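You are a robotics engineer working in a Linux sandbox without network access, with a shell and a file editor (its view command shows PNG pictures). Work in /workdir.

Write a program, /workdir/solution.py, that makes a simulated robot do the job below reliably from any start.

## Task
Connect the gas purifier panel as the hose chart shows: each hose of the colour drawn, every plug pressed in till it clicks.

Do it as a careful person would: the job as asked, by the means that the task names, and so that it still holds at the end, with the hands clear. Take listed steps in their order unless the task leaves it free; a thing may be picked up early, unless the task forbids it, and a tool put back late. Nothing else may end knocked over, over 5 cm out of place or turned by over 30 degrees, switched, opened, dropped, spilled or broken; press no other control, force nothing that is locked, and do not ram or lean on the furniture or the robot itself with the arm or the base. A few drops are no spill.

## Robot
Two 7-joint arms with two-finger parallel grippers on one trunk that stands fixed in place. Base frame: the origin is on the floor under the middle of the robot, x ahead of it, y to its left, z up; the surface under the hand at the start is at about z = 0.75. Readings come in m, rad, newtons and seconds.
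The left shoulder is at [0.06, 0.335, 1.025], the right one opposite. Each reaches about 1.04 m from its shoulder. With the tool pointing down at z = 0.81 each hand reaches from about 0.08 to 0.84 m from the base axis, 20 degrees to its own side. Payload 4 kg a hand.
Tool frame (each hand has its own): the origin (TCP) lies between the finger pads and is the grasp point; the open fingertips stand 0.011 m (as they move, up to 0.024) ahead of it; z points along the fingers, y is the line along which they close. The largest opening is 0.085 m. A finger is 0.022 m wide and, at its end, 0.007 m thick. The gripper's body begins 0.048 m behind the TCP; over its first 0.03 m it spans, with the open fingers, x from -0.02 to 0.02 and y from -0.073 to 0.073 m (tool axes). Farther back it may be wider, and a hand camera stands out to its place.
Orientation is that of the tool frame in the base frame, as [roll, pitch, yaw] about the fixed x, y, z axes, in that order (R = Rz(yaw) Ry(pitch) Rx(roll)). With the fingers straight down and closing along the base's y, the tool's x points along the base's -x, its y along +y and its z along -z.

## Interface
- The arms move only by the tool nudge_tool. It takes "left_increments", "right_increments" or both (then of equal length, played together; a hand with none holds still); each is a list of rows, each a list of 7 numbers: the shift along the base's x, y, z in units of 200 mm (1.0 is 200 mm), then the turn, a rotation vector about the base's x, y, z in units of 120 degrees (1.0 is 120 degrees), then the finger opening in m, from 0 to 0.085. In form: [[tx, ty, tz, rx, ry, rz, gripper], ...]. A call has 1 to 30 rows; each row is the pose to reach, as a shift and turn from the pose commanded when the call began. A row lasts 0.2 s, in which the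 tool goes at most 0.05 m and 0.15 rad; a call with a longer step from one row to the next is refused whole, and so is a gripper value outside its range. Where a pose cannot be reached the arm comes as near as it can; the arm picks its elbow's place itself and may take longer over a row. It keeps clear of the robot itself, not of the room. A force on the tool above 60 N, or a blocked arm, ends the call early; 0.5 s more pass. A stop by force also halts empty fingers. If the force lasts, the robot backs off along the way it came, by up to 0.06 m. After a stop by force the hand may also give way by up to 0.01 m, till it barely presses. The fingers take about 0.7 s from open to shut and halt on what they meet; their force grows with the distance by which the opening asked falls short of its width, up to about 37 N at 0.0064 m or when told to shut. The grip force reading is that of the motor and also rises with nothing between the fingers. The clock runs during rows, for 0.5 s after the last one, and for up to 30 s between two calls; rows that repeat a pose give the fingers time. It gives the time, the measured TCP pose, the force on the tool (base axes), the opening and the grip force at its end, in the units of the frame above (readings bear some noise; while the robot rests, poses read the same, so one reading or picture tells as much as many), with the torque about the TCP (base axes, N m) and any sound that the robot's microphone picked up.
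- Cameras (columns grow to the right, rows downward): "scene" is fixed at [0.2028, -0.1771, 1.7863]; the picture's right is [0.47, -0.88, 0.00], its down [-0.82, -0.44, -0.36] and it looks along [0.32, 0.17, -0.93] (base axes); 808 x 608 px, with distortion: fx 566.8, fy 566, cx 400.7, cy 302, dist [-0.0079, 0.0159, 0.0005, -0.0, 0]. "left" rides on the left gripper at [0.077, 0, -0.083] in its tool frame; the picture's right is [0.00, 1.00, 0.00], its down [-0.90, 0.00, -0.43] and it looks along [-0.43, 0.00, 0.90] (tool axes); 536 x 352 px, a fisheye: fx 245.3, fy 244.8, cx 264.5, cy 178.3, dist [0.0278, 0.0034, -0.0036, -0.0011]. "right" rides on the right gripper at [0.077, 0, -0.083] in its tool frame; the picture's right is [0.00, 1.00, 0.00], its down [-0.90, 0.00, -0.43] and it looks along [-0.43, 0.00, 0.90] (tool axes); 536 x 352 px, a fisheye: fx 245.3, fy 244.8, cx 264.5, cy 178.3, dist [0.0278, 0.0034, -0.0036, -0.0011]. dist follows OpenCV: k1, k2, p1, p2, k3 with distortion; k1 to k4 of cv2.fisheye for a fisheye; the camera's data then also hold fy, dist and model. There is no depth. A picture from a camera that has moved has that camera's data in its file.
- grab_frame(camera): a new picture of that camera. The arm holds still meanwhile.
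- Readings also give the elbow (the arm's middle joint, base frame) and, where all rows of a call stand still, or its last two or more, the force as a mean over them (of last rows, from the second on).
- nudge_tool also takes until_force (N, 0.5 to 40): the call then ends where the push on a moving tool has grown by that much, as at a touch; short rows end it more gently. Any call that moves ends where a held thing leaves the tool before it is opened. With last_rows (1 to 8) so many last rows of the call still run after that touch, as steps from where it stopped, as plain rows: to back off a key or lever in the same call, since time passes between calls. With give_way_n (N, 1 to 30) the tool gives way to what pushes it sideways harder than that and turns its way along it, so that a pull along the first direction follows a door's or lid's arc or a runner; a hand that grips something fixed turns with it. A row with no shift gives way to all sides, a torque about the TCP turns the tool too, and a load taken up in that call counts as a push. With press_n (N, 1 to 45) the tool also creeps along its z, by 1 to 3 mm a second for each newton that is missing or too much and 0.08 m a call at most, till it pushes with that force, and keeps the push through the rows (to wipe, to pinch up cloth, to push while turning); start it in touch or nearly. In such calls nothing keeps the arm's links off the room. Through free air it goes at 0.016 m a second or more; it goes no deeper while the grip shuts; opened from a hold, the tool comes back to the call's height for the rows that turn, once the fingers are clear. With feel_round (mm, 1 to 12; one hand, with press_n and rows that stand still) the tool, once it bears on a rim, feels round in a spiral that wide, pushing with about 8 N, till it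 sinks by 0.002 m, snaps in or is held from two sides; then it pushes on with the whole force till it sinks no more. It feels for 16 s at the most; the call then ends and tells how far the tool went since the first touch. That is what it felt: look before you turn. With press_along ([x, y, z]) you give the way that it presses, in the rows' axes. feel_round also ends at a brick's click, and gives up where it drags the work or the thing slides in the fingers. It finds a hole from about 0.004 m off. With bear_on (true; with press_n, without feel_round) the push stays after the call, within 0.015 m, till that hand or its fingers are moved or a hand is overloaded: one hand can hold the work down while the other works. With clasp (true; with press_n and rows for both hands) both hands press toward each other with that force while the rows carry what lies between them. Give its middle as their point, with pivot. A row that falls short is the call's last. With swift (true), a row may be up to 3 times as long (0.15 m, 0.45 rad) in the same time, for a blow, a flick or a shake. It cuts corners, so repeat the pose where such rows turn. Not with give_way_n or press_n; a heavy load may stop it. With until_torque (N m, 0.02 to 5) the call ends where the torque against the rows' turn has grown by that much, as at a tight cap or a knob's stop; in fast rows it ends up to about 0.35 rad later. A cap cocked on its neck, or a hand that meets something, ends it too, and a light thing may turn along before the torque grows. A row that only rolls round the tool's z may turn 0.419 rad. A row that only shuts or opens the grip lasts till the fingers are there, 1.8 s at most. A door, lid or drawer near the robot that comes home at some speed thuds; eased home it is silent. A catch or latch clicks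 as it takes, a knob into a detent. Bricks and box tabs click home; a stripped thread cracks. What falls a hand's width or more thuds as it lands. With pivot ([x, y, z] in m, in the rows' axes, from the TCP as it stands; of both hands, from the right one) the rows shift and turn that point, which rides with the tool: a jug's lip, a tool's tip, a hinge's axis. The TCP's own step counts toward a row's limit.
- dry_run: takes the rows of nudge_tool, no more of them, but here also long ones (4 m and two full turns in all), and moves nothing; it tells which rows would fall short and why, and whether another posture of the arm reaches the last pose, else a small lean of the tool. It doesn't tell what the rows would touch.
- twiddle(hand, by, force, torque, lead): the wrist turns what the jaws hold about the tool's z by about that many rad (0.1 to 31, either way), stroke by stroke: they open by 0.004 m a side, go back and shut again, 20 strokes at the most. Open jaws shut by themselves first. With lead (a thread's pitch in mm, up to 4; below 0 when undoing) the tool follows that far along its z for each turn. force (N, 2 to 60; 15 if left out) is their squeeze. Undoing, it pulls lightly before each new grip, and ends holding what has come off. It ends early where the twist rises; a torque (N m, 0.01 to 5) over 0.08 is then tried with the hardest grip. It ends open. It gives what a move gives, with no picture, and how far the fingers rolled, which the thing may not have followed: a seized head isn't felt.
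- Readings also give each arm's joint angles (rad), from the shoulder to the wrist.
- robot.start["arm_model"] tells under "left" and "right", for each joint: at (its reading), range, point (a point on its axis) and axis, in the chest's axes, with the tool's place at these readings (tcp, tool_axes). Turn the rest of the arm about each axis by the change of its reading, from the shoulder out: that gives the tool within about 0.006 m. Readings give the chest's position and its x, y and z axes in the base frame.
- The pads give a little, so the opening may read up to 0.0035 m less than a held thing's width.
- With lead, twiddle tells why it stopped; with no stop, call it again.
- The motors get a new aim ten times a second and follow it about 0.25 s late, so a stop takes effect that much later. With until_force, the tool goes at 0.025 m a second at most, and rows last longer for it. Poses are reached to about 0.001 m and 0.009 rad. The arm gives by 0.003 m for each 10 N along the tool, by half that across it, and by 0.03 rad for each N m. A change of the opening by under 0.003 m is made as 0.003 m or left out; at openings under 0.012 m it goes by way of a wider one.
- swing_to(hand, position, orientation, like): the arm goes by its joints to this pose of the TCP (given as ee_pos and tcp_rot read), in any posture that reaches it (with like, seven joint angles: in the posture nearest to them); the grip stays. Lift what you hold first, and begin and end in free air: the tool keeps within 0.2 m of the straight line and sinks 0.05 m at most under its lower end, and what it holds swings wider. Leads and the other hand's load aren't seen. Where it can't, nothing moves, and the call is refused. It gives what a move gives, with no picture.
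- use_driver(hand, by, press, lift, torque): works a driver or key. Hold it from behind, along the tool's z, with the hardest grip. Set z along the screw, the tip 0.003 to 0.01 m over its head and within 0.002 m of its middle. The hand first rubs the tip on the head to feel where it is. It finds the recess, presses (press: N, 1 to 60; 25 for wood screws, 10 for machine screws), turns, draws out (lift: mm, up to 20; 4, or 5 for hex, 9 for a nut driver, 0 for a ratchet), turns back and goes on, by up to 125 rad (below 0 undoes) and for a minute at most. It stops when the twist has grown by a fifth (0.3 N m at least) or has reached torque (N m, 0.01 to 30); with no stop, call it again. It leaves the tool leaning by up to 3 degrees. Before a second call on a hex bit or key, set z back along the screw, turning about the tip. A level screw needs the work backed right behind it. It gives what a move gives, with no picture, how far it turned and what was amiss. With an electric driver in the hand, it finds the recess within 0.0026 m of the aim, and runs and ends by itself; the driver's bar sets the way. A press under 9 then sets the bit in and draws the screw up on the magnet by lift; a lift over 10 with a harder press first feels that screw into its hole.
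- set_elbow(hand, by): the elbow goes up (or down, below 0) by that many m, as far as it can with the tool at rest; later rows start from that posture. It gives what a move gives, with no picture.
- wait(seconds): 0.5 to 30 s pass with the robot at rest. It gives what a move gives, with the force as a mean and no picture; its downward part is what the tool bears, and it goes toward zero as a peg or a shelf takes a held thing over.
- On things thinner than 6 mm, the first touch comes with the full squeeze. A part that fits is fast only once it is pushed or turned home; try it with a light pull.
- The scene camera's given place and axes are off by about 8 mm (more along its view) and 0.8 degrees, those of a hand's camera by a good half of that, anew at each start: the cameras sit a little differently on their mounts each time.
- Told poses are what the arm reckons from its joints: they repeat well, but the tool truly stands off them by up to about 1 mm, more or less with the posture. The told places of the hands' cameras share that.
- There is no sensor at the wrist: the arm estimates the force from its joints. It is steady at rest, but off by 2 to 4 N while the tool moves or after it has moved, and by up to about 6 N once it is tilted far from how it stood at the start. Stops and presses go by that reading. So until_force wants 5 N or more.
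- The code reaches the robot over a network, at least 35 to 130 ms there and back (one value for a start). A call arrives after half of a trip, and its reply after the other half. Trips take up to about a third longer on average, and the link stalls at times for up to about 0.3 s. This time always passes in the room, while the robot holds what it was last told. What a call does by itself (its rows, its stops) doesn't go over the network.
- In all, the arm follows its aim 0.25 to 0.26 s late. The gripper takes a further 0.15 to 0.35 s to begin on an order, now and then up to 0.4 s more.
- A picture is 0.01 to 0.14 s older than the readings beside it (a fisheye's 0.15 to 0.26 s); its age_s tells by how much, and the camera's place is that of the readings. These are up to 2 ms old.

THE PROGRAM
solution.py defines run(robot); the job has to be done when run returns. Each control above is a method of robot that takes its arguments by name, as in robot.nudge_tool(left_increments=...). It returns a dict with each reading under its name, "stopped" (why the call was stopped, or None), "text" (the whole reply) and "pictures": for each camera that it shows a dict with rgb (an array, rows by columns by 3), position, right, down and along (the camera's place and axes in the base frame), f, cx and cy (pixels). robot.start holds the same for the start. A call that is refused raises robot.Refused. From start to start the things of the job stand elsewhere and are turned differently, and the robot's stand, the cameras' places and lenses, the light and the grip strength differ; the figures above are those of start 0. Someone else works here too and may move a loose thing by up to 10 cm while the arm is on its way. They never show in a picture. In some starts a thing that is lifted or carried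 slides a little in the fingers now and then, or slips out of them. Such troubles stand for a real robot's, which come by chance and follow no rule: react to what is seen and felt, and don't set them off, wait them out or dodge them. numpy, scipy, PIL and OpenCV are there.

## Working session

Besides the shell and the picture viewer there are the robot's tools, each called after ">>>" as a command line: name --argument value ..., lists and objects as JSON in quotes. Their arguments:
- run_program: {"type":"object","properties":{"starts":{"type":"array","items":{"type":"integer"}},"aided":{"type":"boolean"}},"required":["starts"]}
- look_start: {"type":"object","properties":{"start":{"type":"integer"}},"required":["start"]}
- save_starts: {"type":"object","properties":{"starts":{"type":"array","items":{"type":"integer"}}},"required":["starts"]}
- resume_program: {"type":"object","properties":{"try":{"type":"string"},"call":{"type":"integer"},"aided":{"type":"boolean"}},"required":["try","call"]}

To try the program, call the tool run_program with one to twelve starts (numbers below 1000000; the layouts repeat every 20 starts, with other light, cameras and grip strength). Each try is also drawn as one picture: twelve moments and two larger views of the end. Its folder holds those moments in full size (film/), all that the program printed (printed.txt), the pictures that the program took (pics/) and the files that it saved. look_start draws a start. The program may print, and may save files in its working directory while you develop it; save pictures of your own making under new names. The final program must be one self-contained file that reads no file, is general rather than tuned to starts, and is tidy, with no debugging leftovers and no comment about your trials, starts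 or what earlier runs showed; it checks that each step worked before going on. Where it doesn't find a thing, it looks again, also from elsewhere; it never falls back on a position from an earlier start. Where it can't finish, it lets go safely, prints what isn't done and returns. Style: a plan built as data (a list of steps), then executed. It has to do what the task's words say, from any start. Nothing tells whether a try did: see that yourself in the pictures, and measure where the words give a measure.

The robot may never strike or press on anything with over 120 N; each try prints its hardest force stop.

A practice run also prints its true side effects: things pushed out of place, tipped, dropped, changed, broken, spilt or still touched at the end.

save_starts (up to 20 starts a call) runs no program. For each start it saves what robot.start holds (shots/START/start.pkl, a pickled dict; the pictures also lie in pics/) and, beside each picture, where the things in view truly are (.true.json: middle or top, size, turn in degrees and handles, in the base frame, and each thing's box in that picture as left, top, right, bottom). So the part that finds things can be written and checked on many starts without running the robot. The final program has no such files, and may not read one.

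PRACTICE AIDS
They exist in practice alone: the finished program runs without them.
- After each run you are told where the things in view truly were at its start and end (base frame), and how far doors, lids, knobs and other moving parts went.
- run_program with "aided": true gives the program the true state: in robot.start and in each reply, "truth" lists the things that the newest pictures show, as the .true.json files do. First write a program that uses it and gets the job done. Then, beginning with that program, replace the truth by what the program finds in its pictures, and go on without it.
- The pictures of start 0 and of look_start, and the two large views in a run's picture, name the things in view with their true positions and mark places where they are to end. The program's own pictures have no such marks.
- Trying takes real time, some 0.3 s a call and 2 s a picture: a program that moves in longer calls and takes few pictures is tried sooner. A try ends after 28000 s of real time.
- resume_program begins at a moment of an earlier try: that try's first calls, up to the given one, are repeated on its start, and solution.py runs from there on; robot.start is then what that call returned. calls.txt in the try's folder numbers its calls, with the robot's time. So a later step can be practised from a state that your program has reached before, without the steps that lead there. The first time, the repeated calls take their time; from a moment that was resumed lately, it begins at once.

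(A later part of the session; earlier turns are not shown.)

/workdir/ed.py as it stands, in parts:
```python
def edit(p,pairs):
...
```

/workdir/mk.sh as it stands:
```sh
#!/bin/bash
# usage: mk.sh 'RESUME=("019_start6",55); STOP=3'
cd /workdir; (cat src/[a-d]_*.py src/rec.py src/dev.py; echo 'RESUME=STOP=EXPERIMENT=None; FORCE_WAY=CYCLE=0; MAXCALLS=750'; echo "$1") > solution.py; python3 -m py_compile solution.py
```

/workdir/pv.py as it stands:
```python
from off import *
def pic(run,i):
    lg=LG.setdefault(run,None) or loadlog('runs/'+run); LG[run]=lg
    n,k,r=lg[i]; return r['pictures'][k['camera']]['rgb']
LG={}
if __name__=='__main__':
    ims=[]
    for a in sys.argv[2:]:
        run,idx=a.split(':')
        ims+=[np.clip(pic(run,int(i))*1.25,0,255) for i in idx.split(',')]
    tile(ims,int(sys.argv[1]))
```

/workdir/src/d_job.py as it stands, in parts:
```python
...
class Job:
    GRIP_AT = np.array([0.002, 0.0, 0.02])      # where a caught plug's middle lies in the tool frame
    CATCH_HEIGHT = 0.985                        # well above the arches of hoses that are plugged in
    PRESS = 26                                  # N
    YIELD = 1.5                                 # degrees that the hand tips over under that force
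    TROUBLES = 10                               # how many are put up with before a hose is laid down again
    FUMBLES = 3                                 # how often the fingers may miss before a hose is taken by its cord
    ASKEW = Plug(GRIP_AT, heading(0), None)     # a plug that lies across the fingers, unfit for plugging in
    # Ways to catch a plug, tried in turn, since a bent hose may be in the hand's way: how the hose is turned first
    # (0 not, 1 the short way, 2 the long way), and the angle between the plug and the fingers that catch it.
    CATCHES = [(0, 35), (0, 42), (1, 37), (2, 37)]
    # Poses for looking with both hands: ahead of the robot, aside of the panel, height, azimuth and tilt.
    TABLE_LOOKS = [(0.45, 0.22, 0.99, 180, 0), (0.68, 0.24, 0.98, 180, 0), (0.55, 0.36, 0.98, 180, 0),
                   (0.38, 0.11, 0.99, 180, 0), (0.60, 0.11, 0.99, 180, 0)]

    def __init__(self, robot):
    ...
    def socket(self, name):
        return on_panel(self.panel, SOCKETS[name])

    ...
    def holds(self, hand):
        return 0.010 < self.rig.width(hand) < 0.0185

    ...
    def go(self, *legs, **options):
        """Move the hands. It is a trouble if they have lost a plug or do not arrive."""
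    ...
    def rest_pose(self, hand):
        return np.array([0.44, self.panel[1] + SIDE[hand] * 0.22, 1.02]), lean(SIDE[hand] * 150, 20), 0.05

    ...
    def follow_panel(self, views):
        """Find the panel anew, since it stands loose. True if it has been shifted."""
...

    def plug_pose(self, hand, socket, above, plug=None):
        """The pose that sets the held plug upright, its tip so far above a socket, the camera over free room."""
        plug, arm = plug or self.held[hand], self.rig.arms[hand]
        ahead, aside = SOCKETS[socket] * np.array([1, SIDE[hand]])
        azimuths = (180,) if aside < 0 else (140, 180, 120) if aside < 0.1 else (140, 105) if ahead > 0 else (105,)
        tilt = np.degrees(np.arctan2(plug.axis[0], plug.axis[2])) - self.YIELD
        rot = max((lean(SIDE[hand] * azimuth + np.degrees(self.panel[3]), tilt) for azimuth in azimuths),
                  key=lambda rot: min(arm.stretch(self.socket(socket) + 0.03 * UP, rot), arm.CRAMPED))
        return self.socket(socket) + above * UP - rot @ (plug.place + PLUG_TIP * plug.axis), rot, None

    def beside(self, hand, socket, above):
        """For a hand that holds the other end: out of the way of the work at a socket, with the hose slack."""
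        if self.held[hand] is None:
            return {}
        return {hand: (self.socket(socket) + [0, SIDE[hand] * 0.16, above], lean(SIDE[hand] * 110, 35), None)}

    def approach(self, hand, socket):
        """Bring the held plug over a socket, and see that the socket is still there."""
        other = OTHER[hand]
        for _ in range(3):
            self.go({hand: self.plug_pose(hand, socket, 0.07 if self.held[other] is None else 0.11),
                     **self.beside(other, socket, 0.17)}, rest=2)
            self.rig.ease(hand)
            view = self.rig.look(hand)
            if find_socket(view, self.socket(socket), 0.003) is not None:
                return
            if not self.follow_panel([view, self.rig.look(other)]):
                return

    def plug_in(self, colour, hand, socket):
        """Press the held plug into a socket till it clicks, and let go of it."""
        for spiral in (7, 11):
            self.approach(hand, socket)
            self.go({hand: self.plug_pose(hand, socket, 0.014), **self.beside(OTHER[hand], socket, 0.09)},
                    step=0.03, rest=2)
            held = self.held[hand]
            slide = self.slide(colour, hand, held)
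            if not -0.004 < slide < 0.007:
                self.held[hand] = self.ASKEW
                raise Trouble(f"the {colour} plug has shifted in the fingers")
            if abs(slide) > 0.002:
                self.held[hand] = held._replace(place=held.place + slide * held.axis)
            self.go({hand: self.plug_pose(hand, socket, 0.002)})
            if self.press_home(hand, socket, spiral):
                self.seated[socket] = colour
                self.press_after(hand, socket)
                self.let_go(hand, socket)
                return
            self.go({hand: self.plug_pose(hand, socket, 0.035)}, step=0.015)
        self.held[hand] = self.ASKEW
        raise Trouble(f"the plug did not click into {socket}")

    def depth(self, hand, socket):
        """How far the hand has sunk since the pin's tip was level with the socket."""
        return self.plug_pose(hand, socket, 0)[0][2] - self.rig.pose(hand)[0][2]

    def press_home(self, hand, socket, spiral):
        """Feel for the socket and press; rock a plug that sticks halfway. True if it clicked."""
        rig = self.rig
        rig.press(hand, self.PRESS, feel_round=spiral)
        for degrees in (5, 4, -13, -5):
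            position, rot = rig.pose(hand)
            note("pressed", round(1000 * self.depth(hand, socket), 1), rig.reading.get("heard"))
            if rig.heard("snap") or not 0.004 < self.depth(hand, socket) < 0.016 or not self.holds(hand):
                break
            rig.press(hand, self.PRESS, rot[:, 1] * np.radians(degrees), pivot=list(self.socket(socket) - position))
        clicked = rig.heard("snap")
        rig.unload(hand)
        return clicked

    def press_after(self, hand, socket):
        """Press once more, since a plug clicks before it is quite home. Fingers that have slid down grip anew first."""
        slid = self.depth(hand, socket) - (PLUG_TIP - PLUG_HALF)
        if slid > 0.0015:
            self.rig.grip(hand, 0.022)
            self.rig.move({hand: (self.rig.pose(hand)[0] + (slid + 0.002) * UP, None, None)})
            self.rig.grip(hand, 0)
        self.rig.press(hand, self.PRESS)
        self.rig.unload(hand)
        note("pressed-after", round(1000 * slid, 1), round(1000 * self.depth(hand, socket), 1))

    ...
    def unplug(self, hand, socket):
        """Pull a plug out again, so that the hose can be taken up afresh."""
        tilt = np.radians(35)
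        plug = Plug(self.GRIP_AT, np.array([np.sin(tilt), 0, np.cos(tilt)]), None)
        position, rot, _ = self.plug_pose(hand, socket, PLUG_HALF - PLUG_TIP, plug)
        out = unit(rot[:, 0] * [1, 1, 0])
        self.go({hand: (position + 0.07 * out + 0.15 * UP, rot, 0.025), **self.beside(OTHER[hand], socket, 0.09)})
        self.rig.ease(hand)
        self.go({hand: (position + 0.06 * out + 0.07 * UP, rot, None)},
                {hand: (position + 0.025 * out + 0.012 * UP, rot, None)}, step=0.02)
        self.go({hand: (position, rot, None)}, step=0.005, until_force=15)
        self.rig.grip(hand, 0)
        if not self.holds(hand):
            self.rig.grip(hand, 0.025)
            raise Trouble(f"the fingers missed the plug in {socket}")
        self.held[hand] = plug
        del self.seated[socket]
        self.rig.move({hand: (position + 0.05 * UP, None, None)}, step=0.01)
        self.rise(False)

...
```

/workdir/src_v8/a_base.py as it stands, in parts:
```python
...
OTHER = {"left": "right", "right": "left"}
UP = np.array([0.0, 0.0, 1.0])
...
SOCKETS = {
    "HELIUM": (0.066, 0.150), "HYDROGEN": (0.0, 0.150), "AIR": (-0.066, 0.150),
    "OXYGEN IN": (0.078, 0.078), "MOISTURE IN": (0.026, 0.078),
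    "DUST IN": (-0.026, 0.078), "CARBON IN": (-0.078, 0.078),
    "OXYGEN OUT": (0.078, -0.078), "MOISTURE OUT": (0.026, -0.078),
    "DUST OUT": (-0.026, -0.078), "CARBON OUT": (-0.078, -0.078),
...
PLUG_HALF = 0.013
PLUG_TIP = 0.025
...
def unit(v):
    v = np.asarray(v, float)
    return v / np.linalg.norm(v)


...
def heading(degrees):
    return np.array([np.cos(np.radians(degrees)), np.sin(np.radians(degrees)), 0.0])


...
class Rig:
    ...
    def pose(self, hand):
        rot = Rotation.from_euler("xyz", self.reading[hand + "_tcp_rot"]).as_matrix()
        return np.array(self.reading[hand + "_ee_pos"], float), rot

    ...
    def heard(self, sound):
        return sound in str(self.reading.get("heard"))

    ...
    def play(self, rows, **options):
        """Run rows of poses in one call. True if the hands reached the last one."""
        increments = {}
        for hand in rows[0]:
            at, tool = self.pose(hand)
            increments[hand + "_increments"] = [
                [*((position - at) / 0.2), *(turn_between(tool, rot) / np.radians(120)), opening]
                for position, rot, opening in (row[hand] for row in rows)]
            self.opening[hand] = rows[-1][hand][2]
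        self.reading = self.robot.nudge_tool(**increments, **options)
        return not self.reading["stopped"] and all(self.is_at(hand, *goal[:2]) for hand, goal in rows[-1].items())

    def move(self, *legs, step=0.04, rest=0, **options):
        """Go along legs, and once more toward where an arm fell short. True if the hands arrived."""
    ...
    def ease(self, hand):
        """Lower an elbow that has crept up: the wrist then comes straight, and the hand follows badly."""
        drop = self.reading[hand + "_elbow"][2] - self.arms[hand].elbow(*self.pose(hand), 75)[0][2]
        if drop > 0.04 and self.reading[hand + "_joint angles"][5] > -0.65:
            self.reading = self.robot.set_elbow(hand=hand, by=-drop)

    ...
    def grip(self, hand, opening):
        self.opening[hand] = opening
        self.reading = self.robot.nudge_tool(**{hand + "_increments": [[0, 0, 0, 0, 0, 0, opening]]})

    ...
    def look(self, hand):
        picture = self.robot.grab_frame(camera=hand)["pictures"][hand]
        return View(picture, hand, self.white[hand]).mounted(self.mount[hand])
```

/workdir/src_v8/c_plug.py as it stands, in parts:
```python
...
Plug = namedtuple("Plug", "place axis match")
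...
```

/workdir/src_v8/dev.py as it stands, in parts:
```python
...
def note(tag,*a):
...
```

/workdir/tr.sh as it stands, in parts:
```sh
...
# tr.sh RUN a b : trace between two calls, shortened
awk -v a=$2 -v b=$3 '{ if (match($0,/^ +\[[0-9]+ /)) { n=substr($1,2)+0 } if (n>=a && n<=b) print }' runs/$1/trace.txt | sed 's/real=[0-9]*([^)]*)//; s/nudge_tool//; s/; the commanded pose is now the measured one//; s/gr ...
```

```bash
cd /workdir; sed -n '740,756p' runs/046_start107/trace.txt | sed 's/ nudge_tool//; s/real=[0-9]*(+[0-9.]*)//; s/ grab_frame t=//' | cut -c1-200; echo ...; sed -n '1108,1160p' runs/046_start107/trace.txt | sed 's/ nudge_tool//; s/real=[0-9]*(+[0-9.]*)//; s/ grab_frame t=//' | grep -v "^ *\[[0-9]*  " | cut -c1-170; python3 pv.py 2 046_start107:539,541,551,553
```

```text
  ## between [0.432, -0.013, 0.995] tilt 11.9 [1.0, 0.88]   [0.2, 0.2, -1.5]
      [523 t=950.8  l:[0.434, -0.002, 1.011] w=0.0149 F=[-0.8, 0.3, 0.8]  ]
  ## held [0.432, -0.014, 0.995] tilt 11.3 None inhand [1.9, -0.0, 19.5] 41.9 
      [524  left ]
  ## slide [0.432, -0.014, 0.995] tilt 11.3 None inhand [1.9, -0.0, 19.5] 41.9  slide -1.3 far 0.1 match 0.98
      [525 t=952.1  l:[0.43, 0.025, 1.025] w=0.0149 F=[-1.5, 1.3, 0.4] r:[0.43, -0.135, 1.155] w=0.0149 F=[1.8, 2.6, 0.1]  ]
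== checkpoint 525 step 12 {'left': 'along', 'right': 'along'} 10 [[-0.6, 0.7, -1.6, 1.9, -2.5, -0.7, 0.1], [-0.8, 0.7, -2.0, 1.6, -2.5, -1.3, 0.0]]
      [526 t=955.5  l:[0.427, -0.11, 0.941] w=0.0149 F=[0.6, 0.6, 0.3] r:[0.437, -0.269, 0.959] w=0.0149 F=[1.1, 0.8, 0.4]  ]
      [527  left ]
      [528 t=957.4  l:[0.427, -0.11, 0.844] w=0.0149 F=[2.1, 1.0, 0.3] r:[0.437, -0.27, 0.88] w=0.0149 F=[2.4, 0.5, -0.4]  ]
      [529  left ]
  ## slide [0.438, -0.109, 0.828] tilt 1.5 None inhand [1.9, -0.0, 19.5] 41.9  slide -1.5 far 8.1 match 0.95
      [530 t=958.4  l:[0.427, -0.11, 0.833] w=0.0149 F=[1.7, 0.8, 0.0]  ]
      [531 t=961.8  l:[0.425, -0.111, 0.818] w=0.0149 F=[2.8, 0.4, 1.6] ['the left tool went since the first touch: [-0.0016, -0.0006, -0.0114]', 'heard: snap', 'stopped in row 5 (left hand): it sank 
  ## pressed 12.7 snap
      [532 t=963.3  l:[0.424, -0.111, 0.818] w=0.0149 F=[-4.7, 6.8, 27.3]  ]
      [533 t=964.9  l:[0.425, -0.111, 0.818] w=0.0149 F=[2.5, -0.3, -0.5]  ]
...
  ## slide [0.438, -0.11, 0.828] tilt 1.5 None inhand [2.0, 0.0, 20.0] 35.0  slide -1.0 far 4.6 match 1.00
      [774 t=1403.1  l:[0.428, -0.109, 0.835] w=0.0144 F=[0.9, 0.3, 0.3] ['stops so far: 1'] ]
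      [775 t=1406.8  l:[0.428, -0.111, 0.82] w=0.0144 F=[2.0, -0.5, -0.2] ['the left tool went since the first touch: [-0.0013, -0.0002, -0.0095]', 'heard: snap', 'stops 
  ## pressed 12.0 snap
      [776 t=1408.4  l:[0.428, -0.111, 0.82] w=0.0144 F=[-6.1, 6.8, 25.9] ['stops so far: 1'] ]
      [777 t=1410.0  l:[0.428, -0.111, 0.82] w=0.0144 F=[1.9, 0.3, 0.3] ['stops so far: 1'] ]
  ## pressed-after -0.0 12.0
      [778 t=1411.1  l:[0.428, -0.113, 0.82] w=0.0281 F=[2.0, -2.5, -0.5] ['stops so far: 1'] ]
      [779 t=1412.1  l:[0.403, -0.107, 0.831] w=0.0283 F=[2.9, -0.6, 0.0] ['stops so far: 1'] ]
      [780 t=1415.6  l:[0.367, -0.111, 0.89] w=0.0283 F=[1.7, 0.7, -0.9] ['stops so far: 1'] ]
      [781 t=1421.7  l:[0.348, -0.009, 0.979] w=0.0283 F=[1.2, -0.4, -0.9] ['stops so far: 1'] ]
== checkpoint 781 step 22 {'left': None, 'right': 'along'} 13 [[1.0, 0.3, -0.4, 2.0, -2.2, -1.0, -1.9], [-1.2, 1.2, -1.6, 2.2, -2.1, -0.8, 0.3]]
      [782 t=1423.2  r:[0.514, -0.189, 0.903] w=0.0149 F=[1.4, 0.0, -1.3] ['stops so far: 1'] ]
  ## follow [ 0.518 -0.03   0.79   0.   ] 0.62050235 [ 0.51362722 -0.02933506  0.79        0.01852514] [ 0.51375817 -0.03014417  0.78959513  0.01852514]
      [785 t=1425.8  r:[0.514, -0.189, 0.847] w=0.0149 F=[2.3, -0.1, 0.3] ['stops so far: 1'] ]
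  ## slide [0.516, -0.179, 0.828] tilt 1.5 None inhand [2.1, 0.0, 20.3] 35.0  slide 1.6 far 6.4 match 0.95
      [787 t=1426.7  r:[0.514, -0.188, 0.838] w=0.0149 F=[0.2, 1.9, 6.1] ['stops so far: 1'] ]
      [788 t=1429.6  r:[0.515, -0.189, 0.825] w=0.0149 F=[2.9, 0.0, 2.3] ['the right tool went since the first touch: [0.0003, -0.0004, -0.0131]', 'stops so far: 1', 'sto
  ## pressed 7.7 None
      [789 t=1431.2  r:[0.515, -0.186, 0.824] w=0.0149 F=[-5.2, -4.7, 25.2] ['stops so far: 1'] ]
  ## pressed 8.3 None
      [790 t=1432.8  r:[0.516, -0.184, 0.824] w=0.0149 F=[-5.8, -7.1, 25.3] ['stops so far: 1'] ]
  ## pressed 9.0 None
      [791 t=1434.4  r:[0.514, -0.19, 0.821] w=0.0149 F=[-2.9, -3.2, 24.7] ['stops so far: 1'] ]
  ## pressed 11.5 None
      [792 t=1436.0  r:[0.514, -0.192, 0.82] w=0.0144 F=[-2.5, 1.3, 23.8] ['stops so far: 1'] ]
      [793 t=1437.5  r:[0.514, -0.192, 0.818] w=0.0144 F=[0.9, 3.8, 1.1] ['heard: snap', 'stops so far: 1'] ]
      [794 t=1438.9  r:[0.514, -0.191, 0.867] w=0.0144 F=[0.2, -0.6, -0.6] ['heard: pop', 'stops so far: 1'] ]
      [795 t=1440.1  r:[0.514, -0.188, 0.903] w=0.0144 F=[1.3, 0.6, -1.3] ['stops so far: 1'] ]
  ## follow [ 0.512      -0.032       0.79        0.03490659] 0.6194581 None [ 0.51375817 -0.03014417  0.78959513  0.01852514]
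      [798 t=1442.6  r:[0.515, -0.189, 0.846] w=0.0144 F=[-0.2, 1.1, -0.1] ['stops so far: 1'] ]
  ## slide [0.517, -0.179, 0.828] tilt 1.6 None inhand [2.1, 0.0, 20.3] 35.0  slide -2.2 far 2.2 match 0.98
      [800 t=1443.5  r:[0.514, -0.189, 0.833] w=0.0144 F=[1.6, 0.0, 0.6] ['stops so far: 1'] ]
      [801 t=1449.7  r:[0.516, -0.186, 0.825] w=0.0144 F=[0.9, 1.7, 0.3] ['the right tool went since the first touch: [0.0014, 0.0033, -0.0065]', 'stops so far: 1', 'stop
  ## pressed 5.5 None
      [802 t=1451.3  r:[0.516, -0.184, 0.825] w=0.0144 F=[-6.4, -4.5, 25.2] ['stops so far: 1'] ]
  ## pressed 5.3 None
      [803 t=1452.9  r:[0.516, -0.182, 0.826] w=0.0144 F=[-7.9, -6.6, 26.4] ['stops so far: 1'] ]
  ## pressed 5.0 None
      [804 t=1454.5  r:[0.515, -0.19, 0.82] w=0.0144 F=[-4.5, -5.6, 23.3] ['stops so far: 1'] ]
  ## pressed 10.0 None
      [805 t=1456.0  r:[0.514, -0.192, 0.82] w=0.0144 F=[-3.9, -2.4, 23.9] ['stops so far: 1'] ]
      [806 t=1457.6  r:[0.514, -0.191, 0.82] w=0.0144 F=[0.9, 0.9, 2.6] ['stops so far: 1'] ]
      [807 t=1459.0  r:[0.515, -0.188, 0.864] w=0.0144 F=[1.8, 0.5, -0.6] ['stops so far: 1'] ]
  !! CARBON OUT to FUEL: the plug did not click into FUEL
      [808 t=1460.0  r:[0.511, -0.205, 0.89] w=0.0144 F=[0.3, 0.5, -0.8] ['stops so far: 1'] ]
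== checkpoint 808 step 22 {'left': None, 'right': 'askew'} 13 [[1.0, 0.3, -0.4, 2.0, -2.2, -1.0, -1.9], [-0.9, 1.2, -1.5, 1.9, -2.2, -0.9, 0.4]]
```

View /workdir/v/m.png

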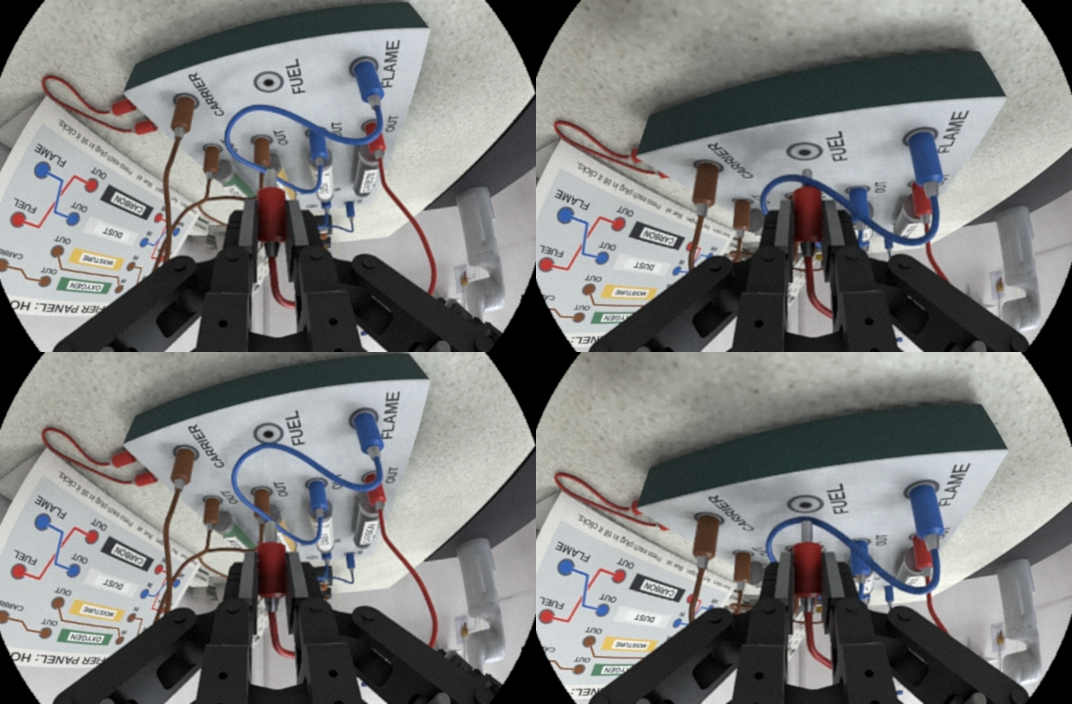

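```bash
cd /workdir; grep -n -m2 -B3 "stops so far" runs/046_start107/trace.txt | cut -c1-420; cat > /tmp/e.py <<'E'
from ed import edit
edit('src/d_job.py',[
('''    def plug_pose(self, hand, socket, above, plug=None):
        """The pose that sets the held plug upright, its tip so far above a socket, the camera over free room."""
''','''    def plug_pose(self, hand, socket, above, back=0.0, plug=None):
        """The pose that sets the held plug upright, its tip so far above and back from a socket.

        The hand leans to the side where there is free room for its camera.
        """
'''),
('''        return self.socket(socket) + above * UP - rot @ (plug.place + PLUG_TIP * plug.axis), rot, None
''','''        tip = self.socket(socket) + above * UP + back * unit(rot[:, 0] * [1, 1, 0])
        return tip - rot @ (plug.place + PLUG_TIP * plug.axis), rot, None
'''),
('''    def approach(self, hand, socket):''','''    def approach(self, hand, socket, back):'''),
('''0.07 if self.held[other] is None else 0.11),''','''0.07 if self.held[other] is None else 0.11, back),'''),
('''        for spiral in (7, 11):
            self.approach(hand, socket)
            self.go({hand: self.plug_pose(hand, socket, 0.014), **self.beside(OTHER[hand], socket, 0.09)},
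''','''        for spiral, back in ((7, 0.04 if socket in self.OVERHUNG else 0.0), (11, 0.04), (11, 0.05)):
            self.approach(hand, socket, back)
            self.go({hand: self.plug_pose(hand, socket, 0.014, back), **self.beside(OTHER[hand], socket, 0.09)},
'''),
('''            self.go({hand: self.plug_pose(hand, socket, 0.002)})
''','''            if back:
                self.sweep(hand, socket, back)
            self.go({hand: self.plug_pose(hand, socket, 0.002)})
'''),
('''            self.go({hand: self.plug_pose(hand, socket, 0.035)}, step=0.015)
''','''            self.go({hand: self.plug_pose(hand, socket, 0.05)}, step=0.015)
'''),
('''    def depth(self, hand, socket):''','''    def sweep(self, hand, socket, back):
        """Bring the plug in low from the side: it pushes away a hose that would else get pinched under it."""
        legs = [{hand: self.plug_pose(hand, socket, 0.006, way)} for way in (back, -0.008)]
        if not self.rig.move(*legs, until_force=8):
            note("sweep stopped", self.rig.reading["stopped"])
            self.go({hand: (self.rig.pose(hand)[0] + 0.03 * UP, None, None)}, {hand: self.plug_pose(hand, socket, 0.03)})

    def depth(self, hand, socket):'''),
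('''(5, 4, -13, -5):''','''(5, 4, -13, -5, 9):'''),
('''        return clicked
''','''        return clicked or rig.heard("snap")
'''),
(('''        tilt = np.radians(35)
''','''        self.rig.grip(hand, 0)
        if not self.holds(hand):
            self.rig.grip(hand, 0.025)'''),'''        tilt = np.radians(35)
        plug = Plug(self.GRIP_AT, np.array([np.sin(tilt), 0, np.cos(tilt)]), None)
        off_cartridge = 0.001 * np.sign(SOCKETS[socket][1]) * heading(np.degrees(self.panel[3]) + 90)

        def leg(above, back):
            position, rot, _ = self.plug_pose(hand, socket, PLUG_HALF - PLUG_TIP + above, back, plug)
            return {hand: (position + off_cartridge, rot, 0.022)}

        self.go({**leg(0.15, 0.07), **self.beside(OTHER[hand], socket, 0.09)}, rest=2)
        self.rig.ease(hand)
        self.follow_panel([self.rig.look(hand)])
        self.go(leg(0.07, 0.06), leg(0.012, 0.025), step=0.02)
        self.go(leg(0, 0), step=0.005, until_force=15)
'''),
('''        self.rig.move({hand: (position + 0.05 * UP, None, None)}, step=0.01)
''','''        self.rig.move({hand: (self.rig.pose(hand)[0] + 0.05 * UP, None, None)}, step=0.01)
'''),
('''    ASKEW = Plug(''','''    OVERHUNG = ("HYDROGEN", "FUEL")             # sockets that their neighbours' hoses arch over
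    ASKEW = Plug('''),
])
E
cat ed.py; PYTHONPATH=. python3 /tmp/e.py; sed -n '/def unplug/,/# ---- one hose/p' src/d_job.py
```

```text
1069-      [744 nudge_tool t=1359.6 real=1844(+2.0) l:[0.427, -0.112, 0.821] w=0.0245 F=[-0.1, -3.2, 2.6]  ]
1070-      [745 nudge_tool t=1361.0 real=1847(+2.9) l:[0.428, -0.11, 0.82] w=0.0149 F=[1.2, -2.2, 1.0]  ]
1071-      [746 nudge_tool t=1362.6 real=1851(+4.3) l:[0.429, -0.109, 0.871] w=0.0149 F=[0.9, -0.4, -0.8] ['heard: pop'] ]
1072:      [747 nudge_tool t=1365.5 real=1859(+7.5) l:[0.422, -0.106, 1.027] w=0.0144 F=[2.7, -0.1, -3.1] ['stops so far: 1', 'stopped in row 11 (left hand): the arm was blocked (hand on the other arm); the commanded pose is now the measured one'] ]
1073-== checkpoint 747 step 22 {'left': 'along', 'right': None} 12 [[0.9, 0.6, -0.6, 1.3, -2.3, -1.4, -1.5], [-0.1, 0.5, -0.7, 1.5, -2.9, -1.3, -0.6]]
1074:      [748 nudge_tool t=1369.3 real=1867(+8.2) l:[0.411, 0.032, 1.201] w=0.0144 F=[-1.1, 0.9, 0.4] r:[0.561, -0.051, 1.036] w=0.0504 F=[1.5, -0.2, 0.0] ['stops so far: 1'] ]
def edit(p,pairs):
    s=open(p).read()
    for a,b in pairs:
        if isinstance(a,tuple):
            assert s.count(a[0])==1,a; i=s.index(a[0]); j=s.index(a[1],i); s=s[:i]+b+s[j:]
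        else:
            assert s.count(a)==1,(a,s.count(a)); s=s.replace(a,b)
    open(p,'w').write(s)
    def unplug(self, hand, socket):
        """Pull a plug out again, so that the hose can be taken up afresh."""
        tilt = np.radians(35)
        plug = Plug(self.GRIP_AT, np.array([np.sin(tilt), 0, np.cos(tilt)]), None)
        off_cartridge = 0.001 * np.sign(SOCKETS[socket][1]) * heading(np.degrees(self.panel[3]) + 90)

        def leg(above, back):
            position, rot, _ = self.plug_pose(hand, socket, PLUG_HALF - PLUG_TIP + above, back, plug)
            return {hand: (position + off_cartridge, rot, 0.022)}

        self.go({**leg(0.15, 0.07), **self.beside(OTHER[hand], socket, 0.09)}, rest=2)
        self.rig.ease(hand)
        self.follow_panel([self.rig.look(hand)])
        self.go(leg(0.07, 0.06), leg(0.012, 0.025), step=0.02)
        self.go(leg(0, 0), step=0.005, until_force=15)
        self.rig.grip(hand, 0)
        if not self.holds(hand):
            self.rig.grip(hand, 0.025)
            raise Trouble(f"the fingers missed the plug in {socket}")
        self.held[hand] = plug
        del self.seated[socket]
        self.rig.move({hand: (self.rig.pose(hand)[0] + 0.05 * UP, None, None)}, step=0.01)
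        self.rise(False)

    # ---- one hose
```

```bash
cd /workdir; cat > /tmp/e.py <<'E'
from ed import edit
edit('src/d_job.py',[
('''        self.go({**leg(0.15, 0.07), **self.beside(OTHER[hand], socket, 0.09)}, rest=2)
''','''        other = OTHER[hand]
        self.go({**leg(0.15, 0.07), other: self.rest_pose(other), **self.beside(other, socket, 0.09)}, rest=2)
'''),
('''            self.go({hand: (self.rig.pose(hand)[0] + 0.03 * UP, None, None)}, {hand: self.plug_pose(hand, socket, 0.03)})
''','''            self.go({hand: (self.rig.pose(hand)[0] + 0.03 * UP, None, None)})
            self.go({hand: self.plug_pose(hand, socket, 0.03)})
''')])
E
PYTHONPATH=. python3 /tmp/e.py; for f in runs/0[34]*/trace.txt; do grep -H -m1 "stops so far" $f | cut -c1-330; done; grep -c hooked runs/046*/trace.txt | tr '\n' ' '; python3 moved.py 046; grep -h "out of reach" -B3 runs/046_start1{07,17}/trace.txt | sed 's/ nudge_tool//; s/real=[0-9]*(+[0-9.]*)//' | cut -c1-220
```

```text
runs/046_start107/trace.txt:      [747 nudge_tool t=1365.5 real=1859(+7.5) l:[0.422, -0.106, 1.027] w=0.0144 F=[2.7, -0.1, -3.1] ['stops so far: 1', 'stopped in row 11 (left hand): the arm was blocked (hand on the other arm); the commanded pose is now the measured one'] ]
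runs/046_start100/trace.txt:0 runs/046_start101/trace.txt:0 runs/046_start102/trace.txt:0 runs/046_start103/trace.txt:0 runs/046_start104/trace.txt:0 runs/046_start105/trace.txt:0 runs/046_start106/trace.txt:0 runs/046_start107/trace.txt:0 runs/046_start108/trace.txt:0 runs/046_start117/trace.txt:0 runs/046_start134/trace.txt:0 runs/046_start137/trace.txt:1 046_start100 0.0@0 | 046_start101 0.0@0 | 046_start102 0.0@0 | 046_start103 0.0@0 | 046_start104 0.0@0 | 046_start105 0.0@0 | 046_start106 0.0@0 | 046_start107 0.0@0 | 046_start108 0.0@0 | 046_start117 0.0@0 | 046_start134 0.0@0 | 046_start137 0.0@0 | 
      [158 t=307.6  l:[0.424, 0.044, 0.995] w=0.0504 F=[-1.2, 1.4, 0.6]  ]
      [159 grab_frame t=  left ]
  ## hanging2 [0.436, -0.003, 0.965] tilt 16.7 [1.0, 1.0, 0.86]  
      [160 t=308.9  l:[0.43, 0.021, 0.989] w=0.0504 F=[-0.2, 1.3, 1.0] ['left hand out of reach, approached as far as the arm can: row 2 (row 2: the arm would meet the other arm; short by 0.006 m and 0.0 rad)'] ]
      [161 t=309.7  l:[0.43, 0.022, 0.989] w=0.0504 F=[-0.2, 1.4, 1.0] ['left hand out of reach, approached as far as the arm can: row 1 (row 1: the arm would meet the other arm; short by 0.01 m and 0.0 rad)'] ]
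      [162 t=311.1  l:[0.413, 0.114, 1.019] w=0.0504 F=[-2.2, 1.7, -0.8]  ]
  !! OXYGEN IN to MOISTURE OUT: a hand did not get to its place (out of reach)
--
      [57 t=125.8  l:[0.43, 0.094, 0.997] w=0.0506 F=[1.4, -0.4, -2.1]  ]
      [58 grab_frame t=  left ]
  ## hanging2 [0.439, 0.046, 0.966] tilt 17.3 [0.98, 1.0, 0.98]  
      [59 t=127.3  l:[0.436, 0.062, 0.989] w=0.0506 F=[2.7, -0.8, -2.4] ['left hand out of reach, approached as far as the arm can: row 3 (row 3: the arm would meet the other arm; short by 0.013 m and 0.017 rad)'] ]
      [60 t=128.1  l:[0.436, 0.063, 0.989] w=0.0506 F=[2.7, -0.7, -2.4] ['left hand out of reach, approached as far as the arm can: row 1 (row 1: the arm would meet the other arm; short by 0.013 m and 0.017 rad)'] ]
      [61 t=129.3  l:[0.418, 0.163, 1.021] w=0.0506 F=[1.9, -0.2, -2.0]  ]
  !! OXYGEN OUT to CARRIER: a hand did not get to its place (out of reach)
```

```bash
cd /workdir; ./mk.sh 'RESUME=("046_start107",537)'
```

```text
(no output)
```

>>> resume_program --try "046_start107" --call 537 --aided true

```text
start 107: the program ran to its end; ended at 1180 s after 113 calls; force stops 0; side effects: none; picture: runs/047_start107/film.png
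truly, at the start (base frame, m): brown gas hose middle [0.656, 0.189, 0.753]; brown hose plug middle [0.58, 0.228, 0.757], turned -104.0 degrees; brown hose plug middle [0.571, 0.19, 0.757], turned -104.0 degrees; brown gas hose middle [0.636, -0.373, 0.753]; brown hose plug middle [0.573, -0.315, 0.757], turned -119.0 degrees; brown hose plug middle [0.553, -0.35, 0.757], turned -119.0 degrees; brown gas hose middle [0.807, -0.386, 0.753]; brown hose plug middle [0.75, -0.322, 0.757], turned -125.0 degrees; brown hose plug middle [0.727, -0.355, 0.757], turned -125.0 degrees; red gas hose middle [0.532, 0.287, 0.753]; red hose plug middle [0.448, 0.299, 0.757], turned -85.0 degrees; red hose plug middle [0.451, 0.259, 0.757], turned -85.0 degrees; red gas hose middle [0.729, -0.186, 0.753]; red hose plug middle [0.673, -0.127, 0.757], turned -90.0 degrees; red hose plug middle [0.673, -0.167, 0.757], turned -90.0 degrees; blue gas hose middle [0.789, 0.25, 0.753]
truly, at the end (base frame, m): brown gas hose middle [0.596, -0.042, 0.84]; brown hose plug middle [0.59, 0.049, 0.801], turned 158.0 degrees; brown hose plug middle [0.542, -0.108, 0.801], turned -34.0 degrees; brown gas hose middle [0.6, 0.078, 0.838]; brown hose plug middle [0.576, 0.121, 0.801], turned -149.0 degrees; brown hose plug middle [0.539, 0.048, 0.801], turned -4.0 degrees; brown gas hose middle [0.603, -0.151, 0.864]; brown hose plug middle [0.584, -0.179, 0.801], turned -92.0 degrees; brown hose plug middle [0.594, -0.107, 0.801], turned -162.0 degrees; red gas hose middle [0.464, -0.153, 0.876]; red hose plug middle [0.518, -0.181, 0.801], turned 45.0 degrees; red hose plug middle [0.438, -0.111, 0.801], turned -139.0 degrees; red gas hose middle [0.491, 0.047, 0.854]; red hose plug middle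 [0.511, 0.119, 0.801], turned -152.0 degrees; red hose plug middle [0.434, 0.046, 0.801], turned -107.0 degrees; blue gas hose middle [0.502, 0.085, 0.836]
HYDROGEN to CARBON IN: the red plug hangs aslant
open [] real 414
```

```bash
cd /workdir; sed 's/ nudge_tool//; s/real=[0-9]*(+[0-9.]*)//; s/ grab_frame t=//' runs/047_start107/trace.txt | cut -c1-200 | awk '/step 13/{exit} {print}'; echo ...;  sed 's/ nudge_tool//; s/real=[0-9]*(+[0-9.]*)//; s/ grab_frame t=//' runs/047_start107/trace.txt | cut -c1-200 | awk '/step 15/{exit} {a[NR]=$0} END{for(i=NR-19;i<NR;i++)print a[i]}'
```

```text
==== step 12 connect ['red', 'CARBON OUT', 'FUEL']
== checkpoint 537 step 12 {'left': None, 'right': 'along'} 11 [[1.3, 0.3, -0.1, 2.0, -2.1, -0.9, -2.1], [-1.2, 1.3, -1.7, 2.2, -2.0, -1.0, 0.2]]
      [1 t=978.0  r:[0.504, -0.23, 0.901] w=0.0149 F=[1.2, -0.7, -0.7]  ]
      [2  right ]
      [3 t=979.5  r:[0.504, -0.231, 0.845] w=0.0149 F=[1.5, 0.2, 0.0]  ]
      [4  right ]
  ## slide [0.507, -0.219, 0.829] tilt 1.8 None inhand [1.2, -0.0, 20.5] 41.9 ERR [0.2, 1.2, 1.6] ang 1.7 truetilt 1 slide 0.2 far 0.6 match 0.93
      [5 t=982.5  r:[0.516, -0.184, 0.837] w=0.0149 F=[0.8, -0.8, -0.1]  ]
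      [6 t=983.4  r:[0.514, -0.192, 0.833] w=0.0149 F=[2.4, 1.1, 0.5]  ]
      [7 t=987.0  r:[0.514, -0.191, 0.82] w=0.0149 F=[1.6, -1.5, 1.2] ['the right tool went since the first touch: [-0.0005, -0.0004, -0.0091]', 'heard: snap', 'stopped in row 5 (right hand): it sank 
  ## pressed 10.6 snap
      [8 t=988.6  r:[0.514, -0.192, 0.82] w=0.0149 F=[-3.6, -3.9, 25.9]  ]
      [9 t=990.2  r:[0.514, -0.191, 0.82] w=0.0149 F=[1.3, 0.7, 1.0]  ]
  ## pressed-after -1.4 10.6
      [10 t=991.4  r:[0.514, -0.191, 0.82] w=0.0276 F=[1.1, 0.3, 0.6]  ]
      [11 t=992.3  r:[0.507, -0.216, 0.832] w=0.0276 F=[1.1, 0.3, -0.1]  ]
      [12 t=995.6  r:[0.499, -0.249, 0.89] w=0.0276 F=[0.6, 0.1, -0.4]  ]
      [13 t=1001.0  r:[0.433, -0.292, 0.979] w=0.0276 F=[2.6, 0.1, -1.9]  ]
...
      [90 t=1139.8  r:[0.362, 0.045, 0.89] w=0.0283 F=[1.5, 0.6, -1.1]  ]
      [91 t=1145.8  r:[0.344, -0.053, 0.98] w=0.0283 F=[0.9, 1.4, -1.0]  ]
== checkpoint 628 step 14 {'left': 'along', 'right': None} 13 [[-1.0, 1.0, -1.4, 2.2, -2.2, -0.5, 0.3], [0.8, 0.2, -0.5, 2.1, -2.2, -0.9, -1.9]]
      [92 t=1147.3  l:[0.497, 0.167, 0.901] w=0.0149 F=[-1.5, 1.8, 0.3]  ]
      [93  left ]
      [94 t=1148.8  l:[0.497, 0.167, 0.846] w=0.0149 F=[-0.3, 2.1, 1.0]  ]
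      [95  left ]
  ## slide [0.5, 0.158, 0.829] tilt 1.4 None inhand [3.4, -0.0, 19.3] 42.0 ERR [-1.0, 1.6, 0.7] ang 0.4 truetilt 1 slide 0.0 far 3.3 match 0.90
      [96 t=1151.7  l:[0.51, 0.121, 0.838] w=0.0149 F=[-0.9, 1.8, 0.0]  ]
      [97 t=1152.5  l:[0.509, 0.129, 0.834] w=0.0149 F=[-0.1, 1.8, 1.3]  ]
      [98 t=1158.7  l:[0.507, 0.132, 0.82] w=0.0149 F=[-0.6, -0.2, 1.1] ['the left tool went since the first touch: [-0.0019, 0.0023, -0.0125]', 'heard: snap', 'stopped in row 5 (left hand): it sank a
  ## pressed 11.5 snap
      [99 t=1160.3  l:[0.507, 0.132, 0.82] w=0.0144 F=[-5.9, 6.7, 27.6]  ]
      [100 t=1161.9  l:[0.507, 0.132, 0.82] w=0.0144 F=[-0.4, 0.6, 0.7]  ]
  ## pressed-after -0.5 11.6
      [101 t=1163.1  l:[0.507, 0.132, 0.819] w=0.0283 F=[-0.5, 2.0, 0.6]  ]
      [102 t=1164.0  l:[0.501, 0.156, 0.831] w=0.0283 F=[-1.3, 0.8, 0.7]  ]
      [103 t=1167.3  l:[0.491, 0.19, 0.889] w=0.0283 F=[-1.3, 0.7, 1.1]  ]
      [104 t=1172.6  l:[0.428, 0.232, 0.979] w=0.0283 F=[-0.8, 1.2, 0.2]  ]
```

```bash
cd /workdir; ./mk.sh 'RESUME=("046_start107",537)
def EXPERIMENT(job):
    job.held["right"]=Job.ASKEW; Job.OVERHUNG=tuple(SOCKETS)
    ends=dict(left="CARBON OUT",right="FUEL")
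    while "CARBON OUT" in job.seated or not job.held["right"] or job.askew("right") or not job.held["left"]:
        try: job.advance("red",ends)
        except Trouble as e: print(e); job.rise("CARBON OUT" in job.seated)
        if REC[0].n>120: return
    job.advance("red",ends)
    job.put_down(True); job.inspect()
    job.connect("red","CARBON OUT","FUEL"); job.park(); print(job.open_ends(SOCKETS))
'
```

```text
(no output)
```

>>> resume_program --try "046_start107" --call 537 --aided true

```text
start 107: the program ran to its end; ended at 1147 s after 94 calls; force stops 0; side effects: none; picture: runs/048_start107/film.png
truly, at the start (base frame, m): brown gas hose middle [0.656, 0.189, 0.753]; brown hose plug middle [0.58, 0.228, 0.757], turned -104.0 degrees; brown hose plug middle [0.571, 0.19, 0.757], turned -104.0 degrees; brown gas hose middle [0.636, -0.373, 0.753]; brown hose plug middle [0.573, -0.315, 0.757], turned -119.0 degrees; brown hose plug middle [0.553, -0.35, 0.757], turned -119.0 degrees; brown gas hose middle [0.807, -0.386, 0.753]; brown hose plug middle [0.75, -0.322, 0.757], turned -125.0 degrees; brown hose plug middle [0.727, -0.355, 0.757], turned -125.0 degrees; red gas hose middle [0.532, 0.287, 0.753]; red hose plug middle [0.448, 0.299, 0.757], turned -85.0 degrees; red hose plug middle [0.451, 0.259, 0.757], turned -85.0 degrees; red gas hose middle [0.729, -0.186, 0.753]; red hose plug middle [0.673, -0.127, 0.757], turned -90.0 degrees; red hose plug middle [0.673, -0.167, 0.757], turned -90.0 degrees; blue gas hose middle [0.789, 0.25, 0.753]
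truly, at the end (base frame, m): brown gas hose middle [0.596, -0.042, 0.84]; brown hose plug middle [0.59, 0.049, 0.801], turned 158.0 degrees; brown hose plug middle [0.542, -0.108, 0.801], turned -34.0 degrees; brown gas hose middle [0.6, 0.078, 0.838]; brown hose plug middle [0.576, 0.121, 0.801], turned -149.0 degrees; brown hose plug middle [0.539, 0.048, 0.801], turned -4.0 degrees; brown gas hose middle [0.602, -0.146, 0.879]; brown hose plug middle [0.584, -0.179, 0.801], turned -92.0 degrees; brown hose plug middle [0.594, -0.107, 0.801], turned -162.0 degrees; red gas hose middle [0.469, -0.168, 0.844]; red hose plug middle [0.518, -0.181, 0.801], turned -55.0 degrees; red hose plug middle [0.438, -0.111, 0.801], turned -138.0 degrees; red gas hose middle [0.729, -0.186, 0.753]; red hose plug middle [0.673, -0.127, 0.757], turned -90.0 degrees; red hose plug middle [0.673, -0.167, 0.757], turned -90.0 degrees; blue gas hose middle [0.501, 0.087, 0.836]
['HYDROGEN', 'CARBON IN']
```

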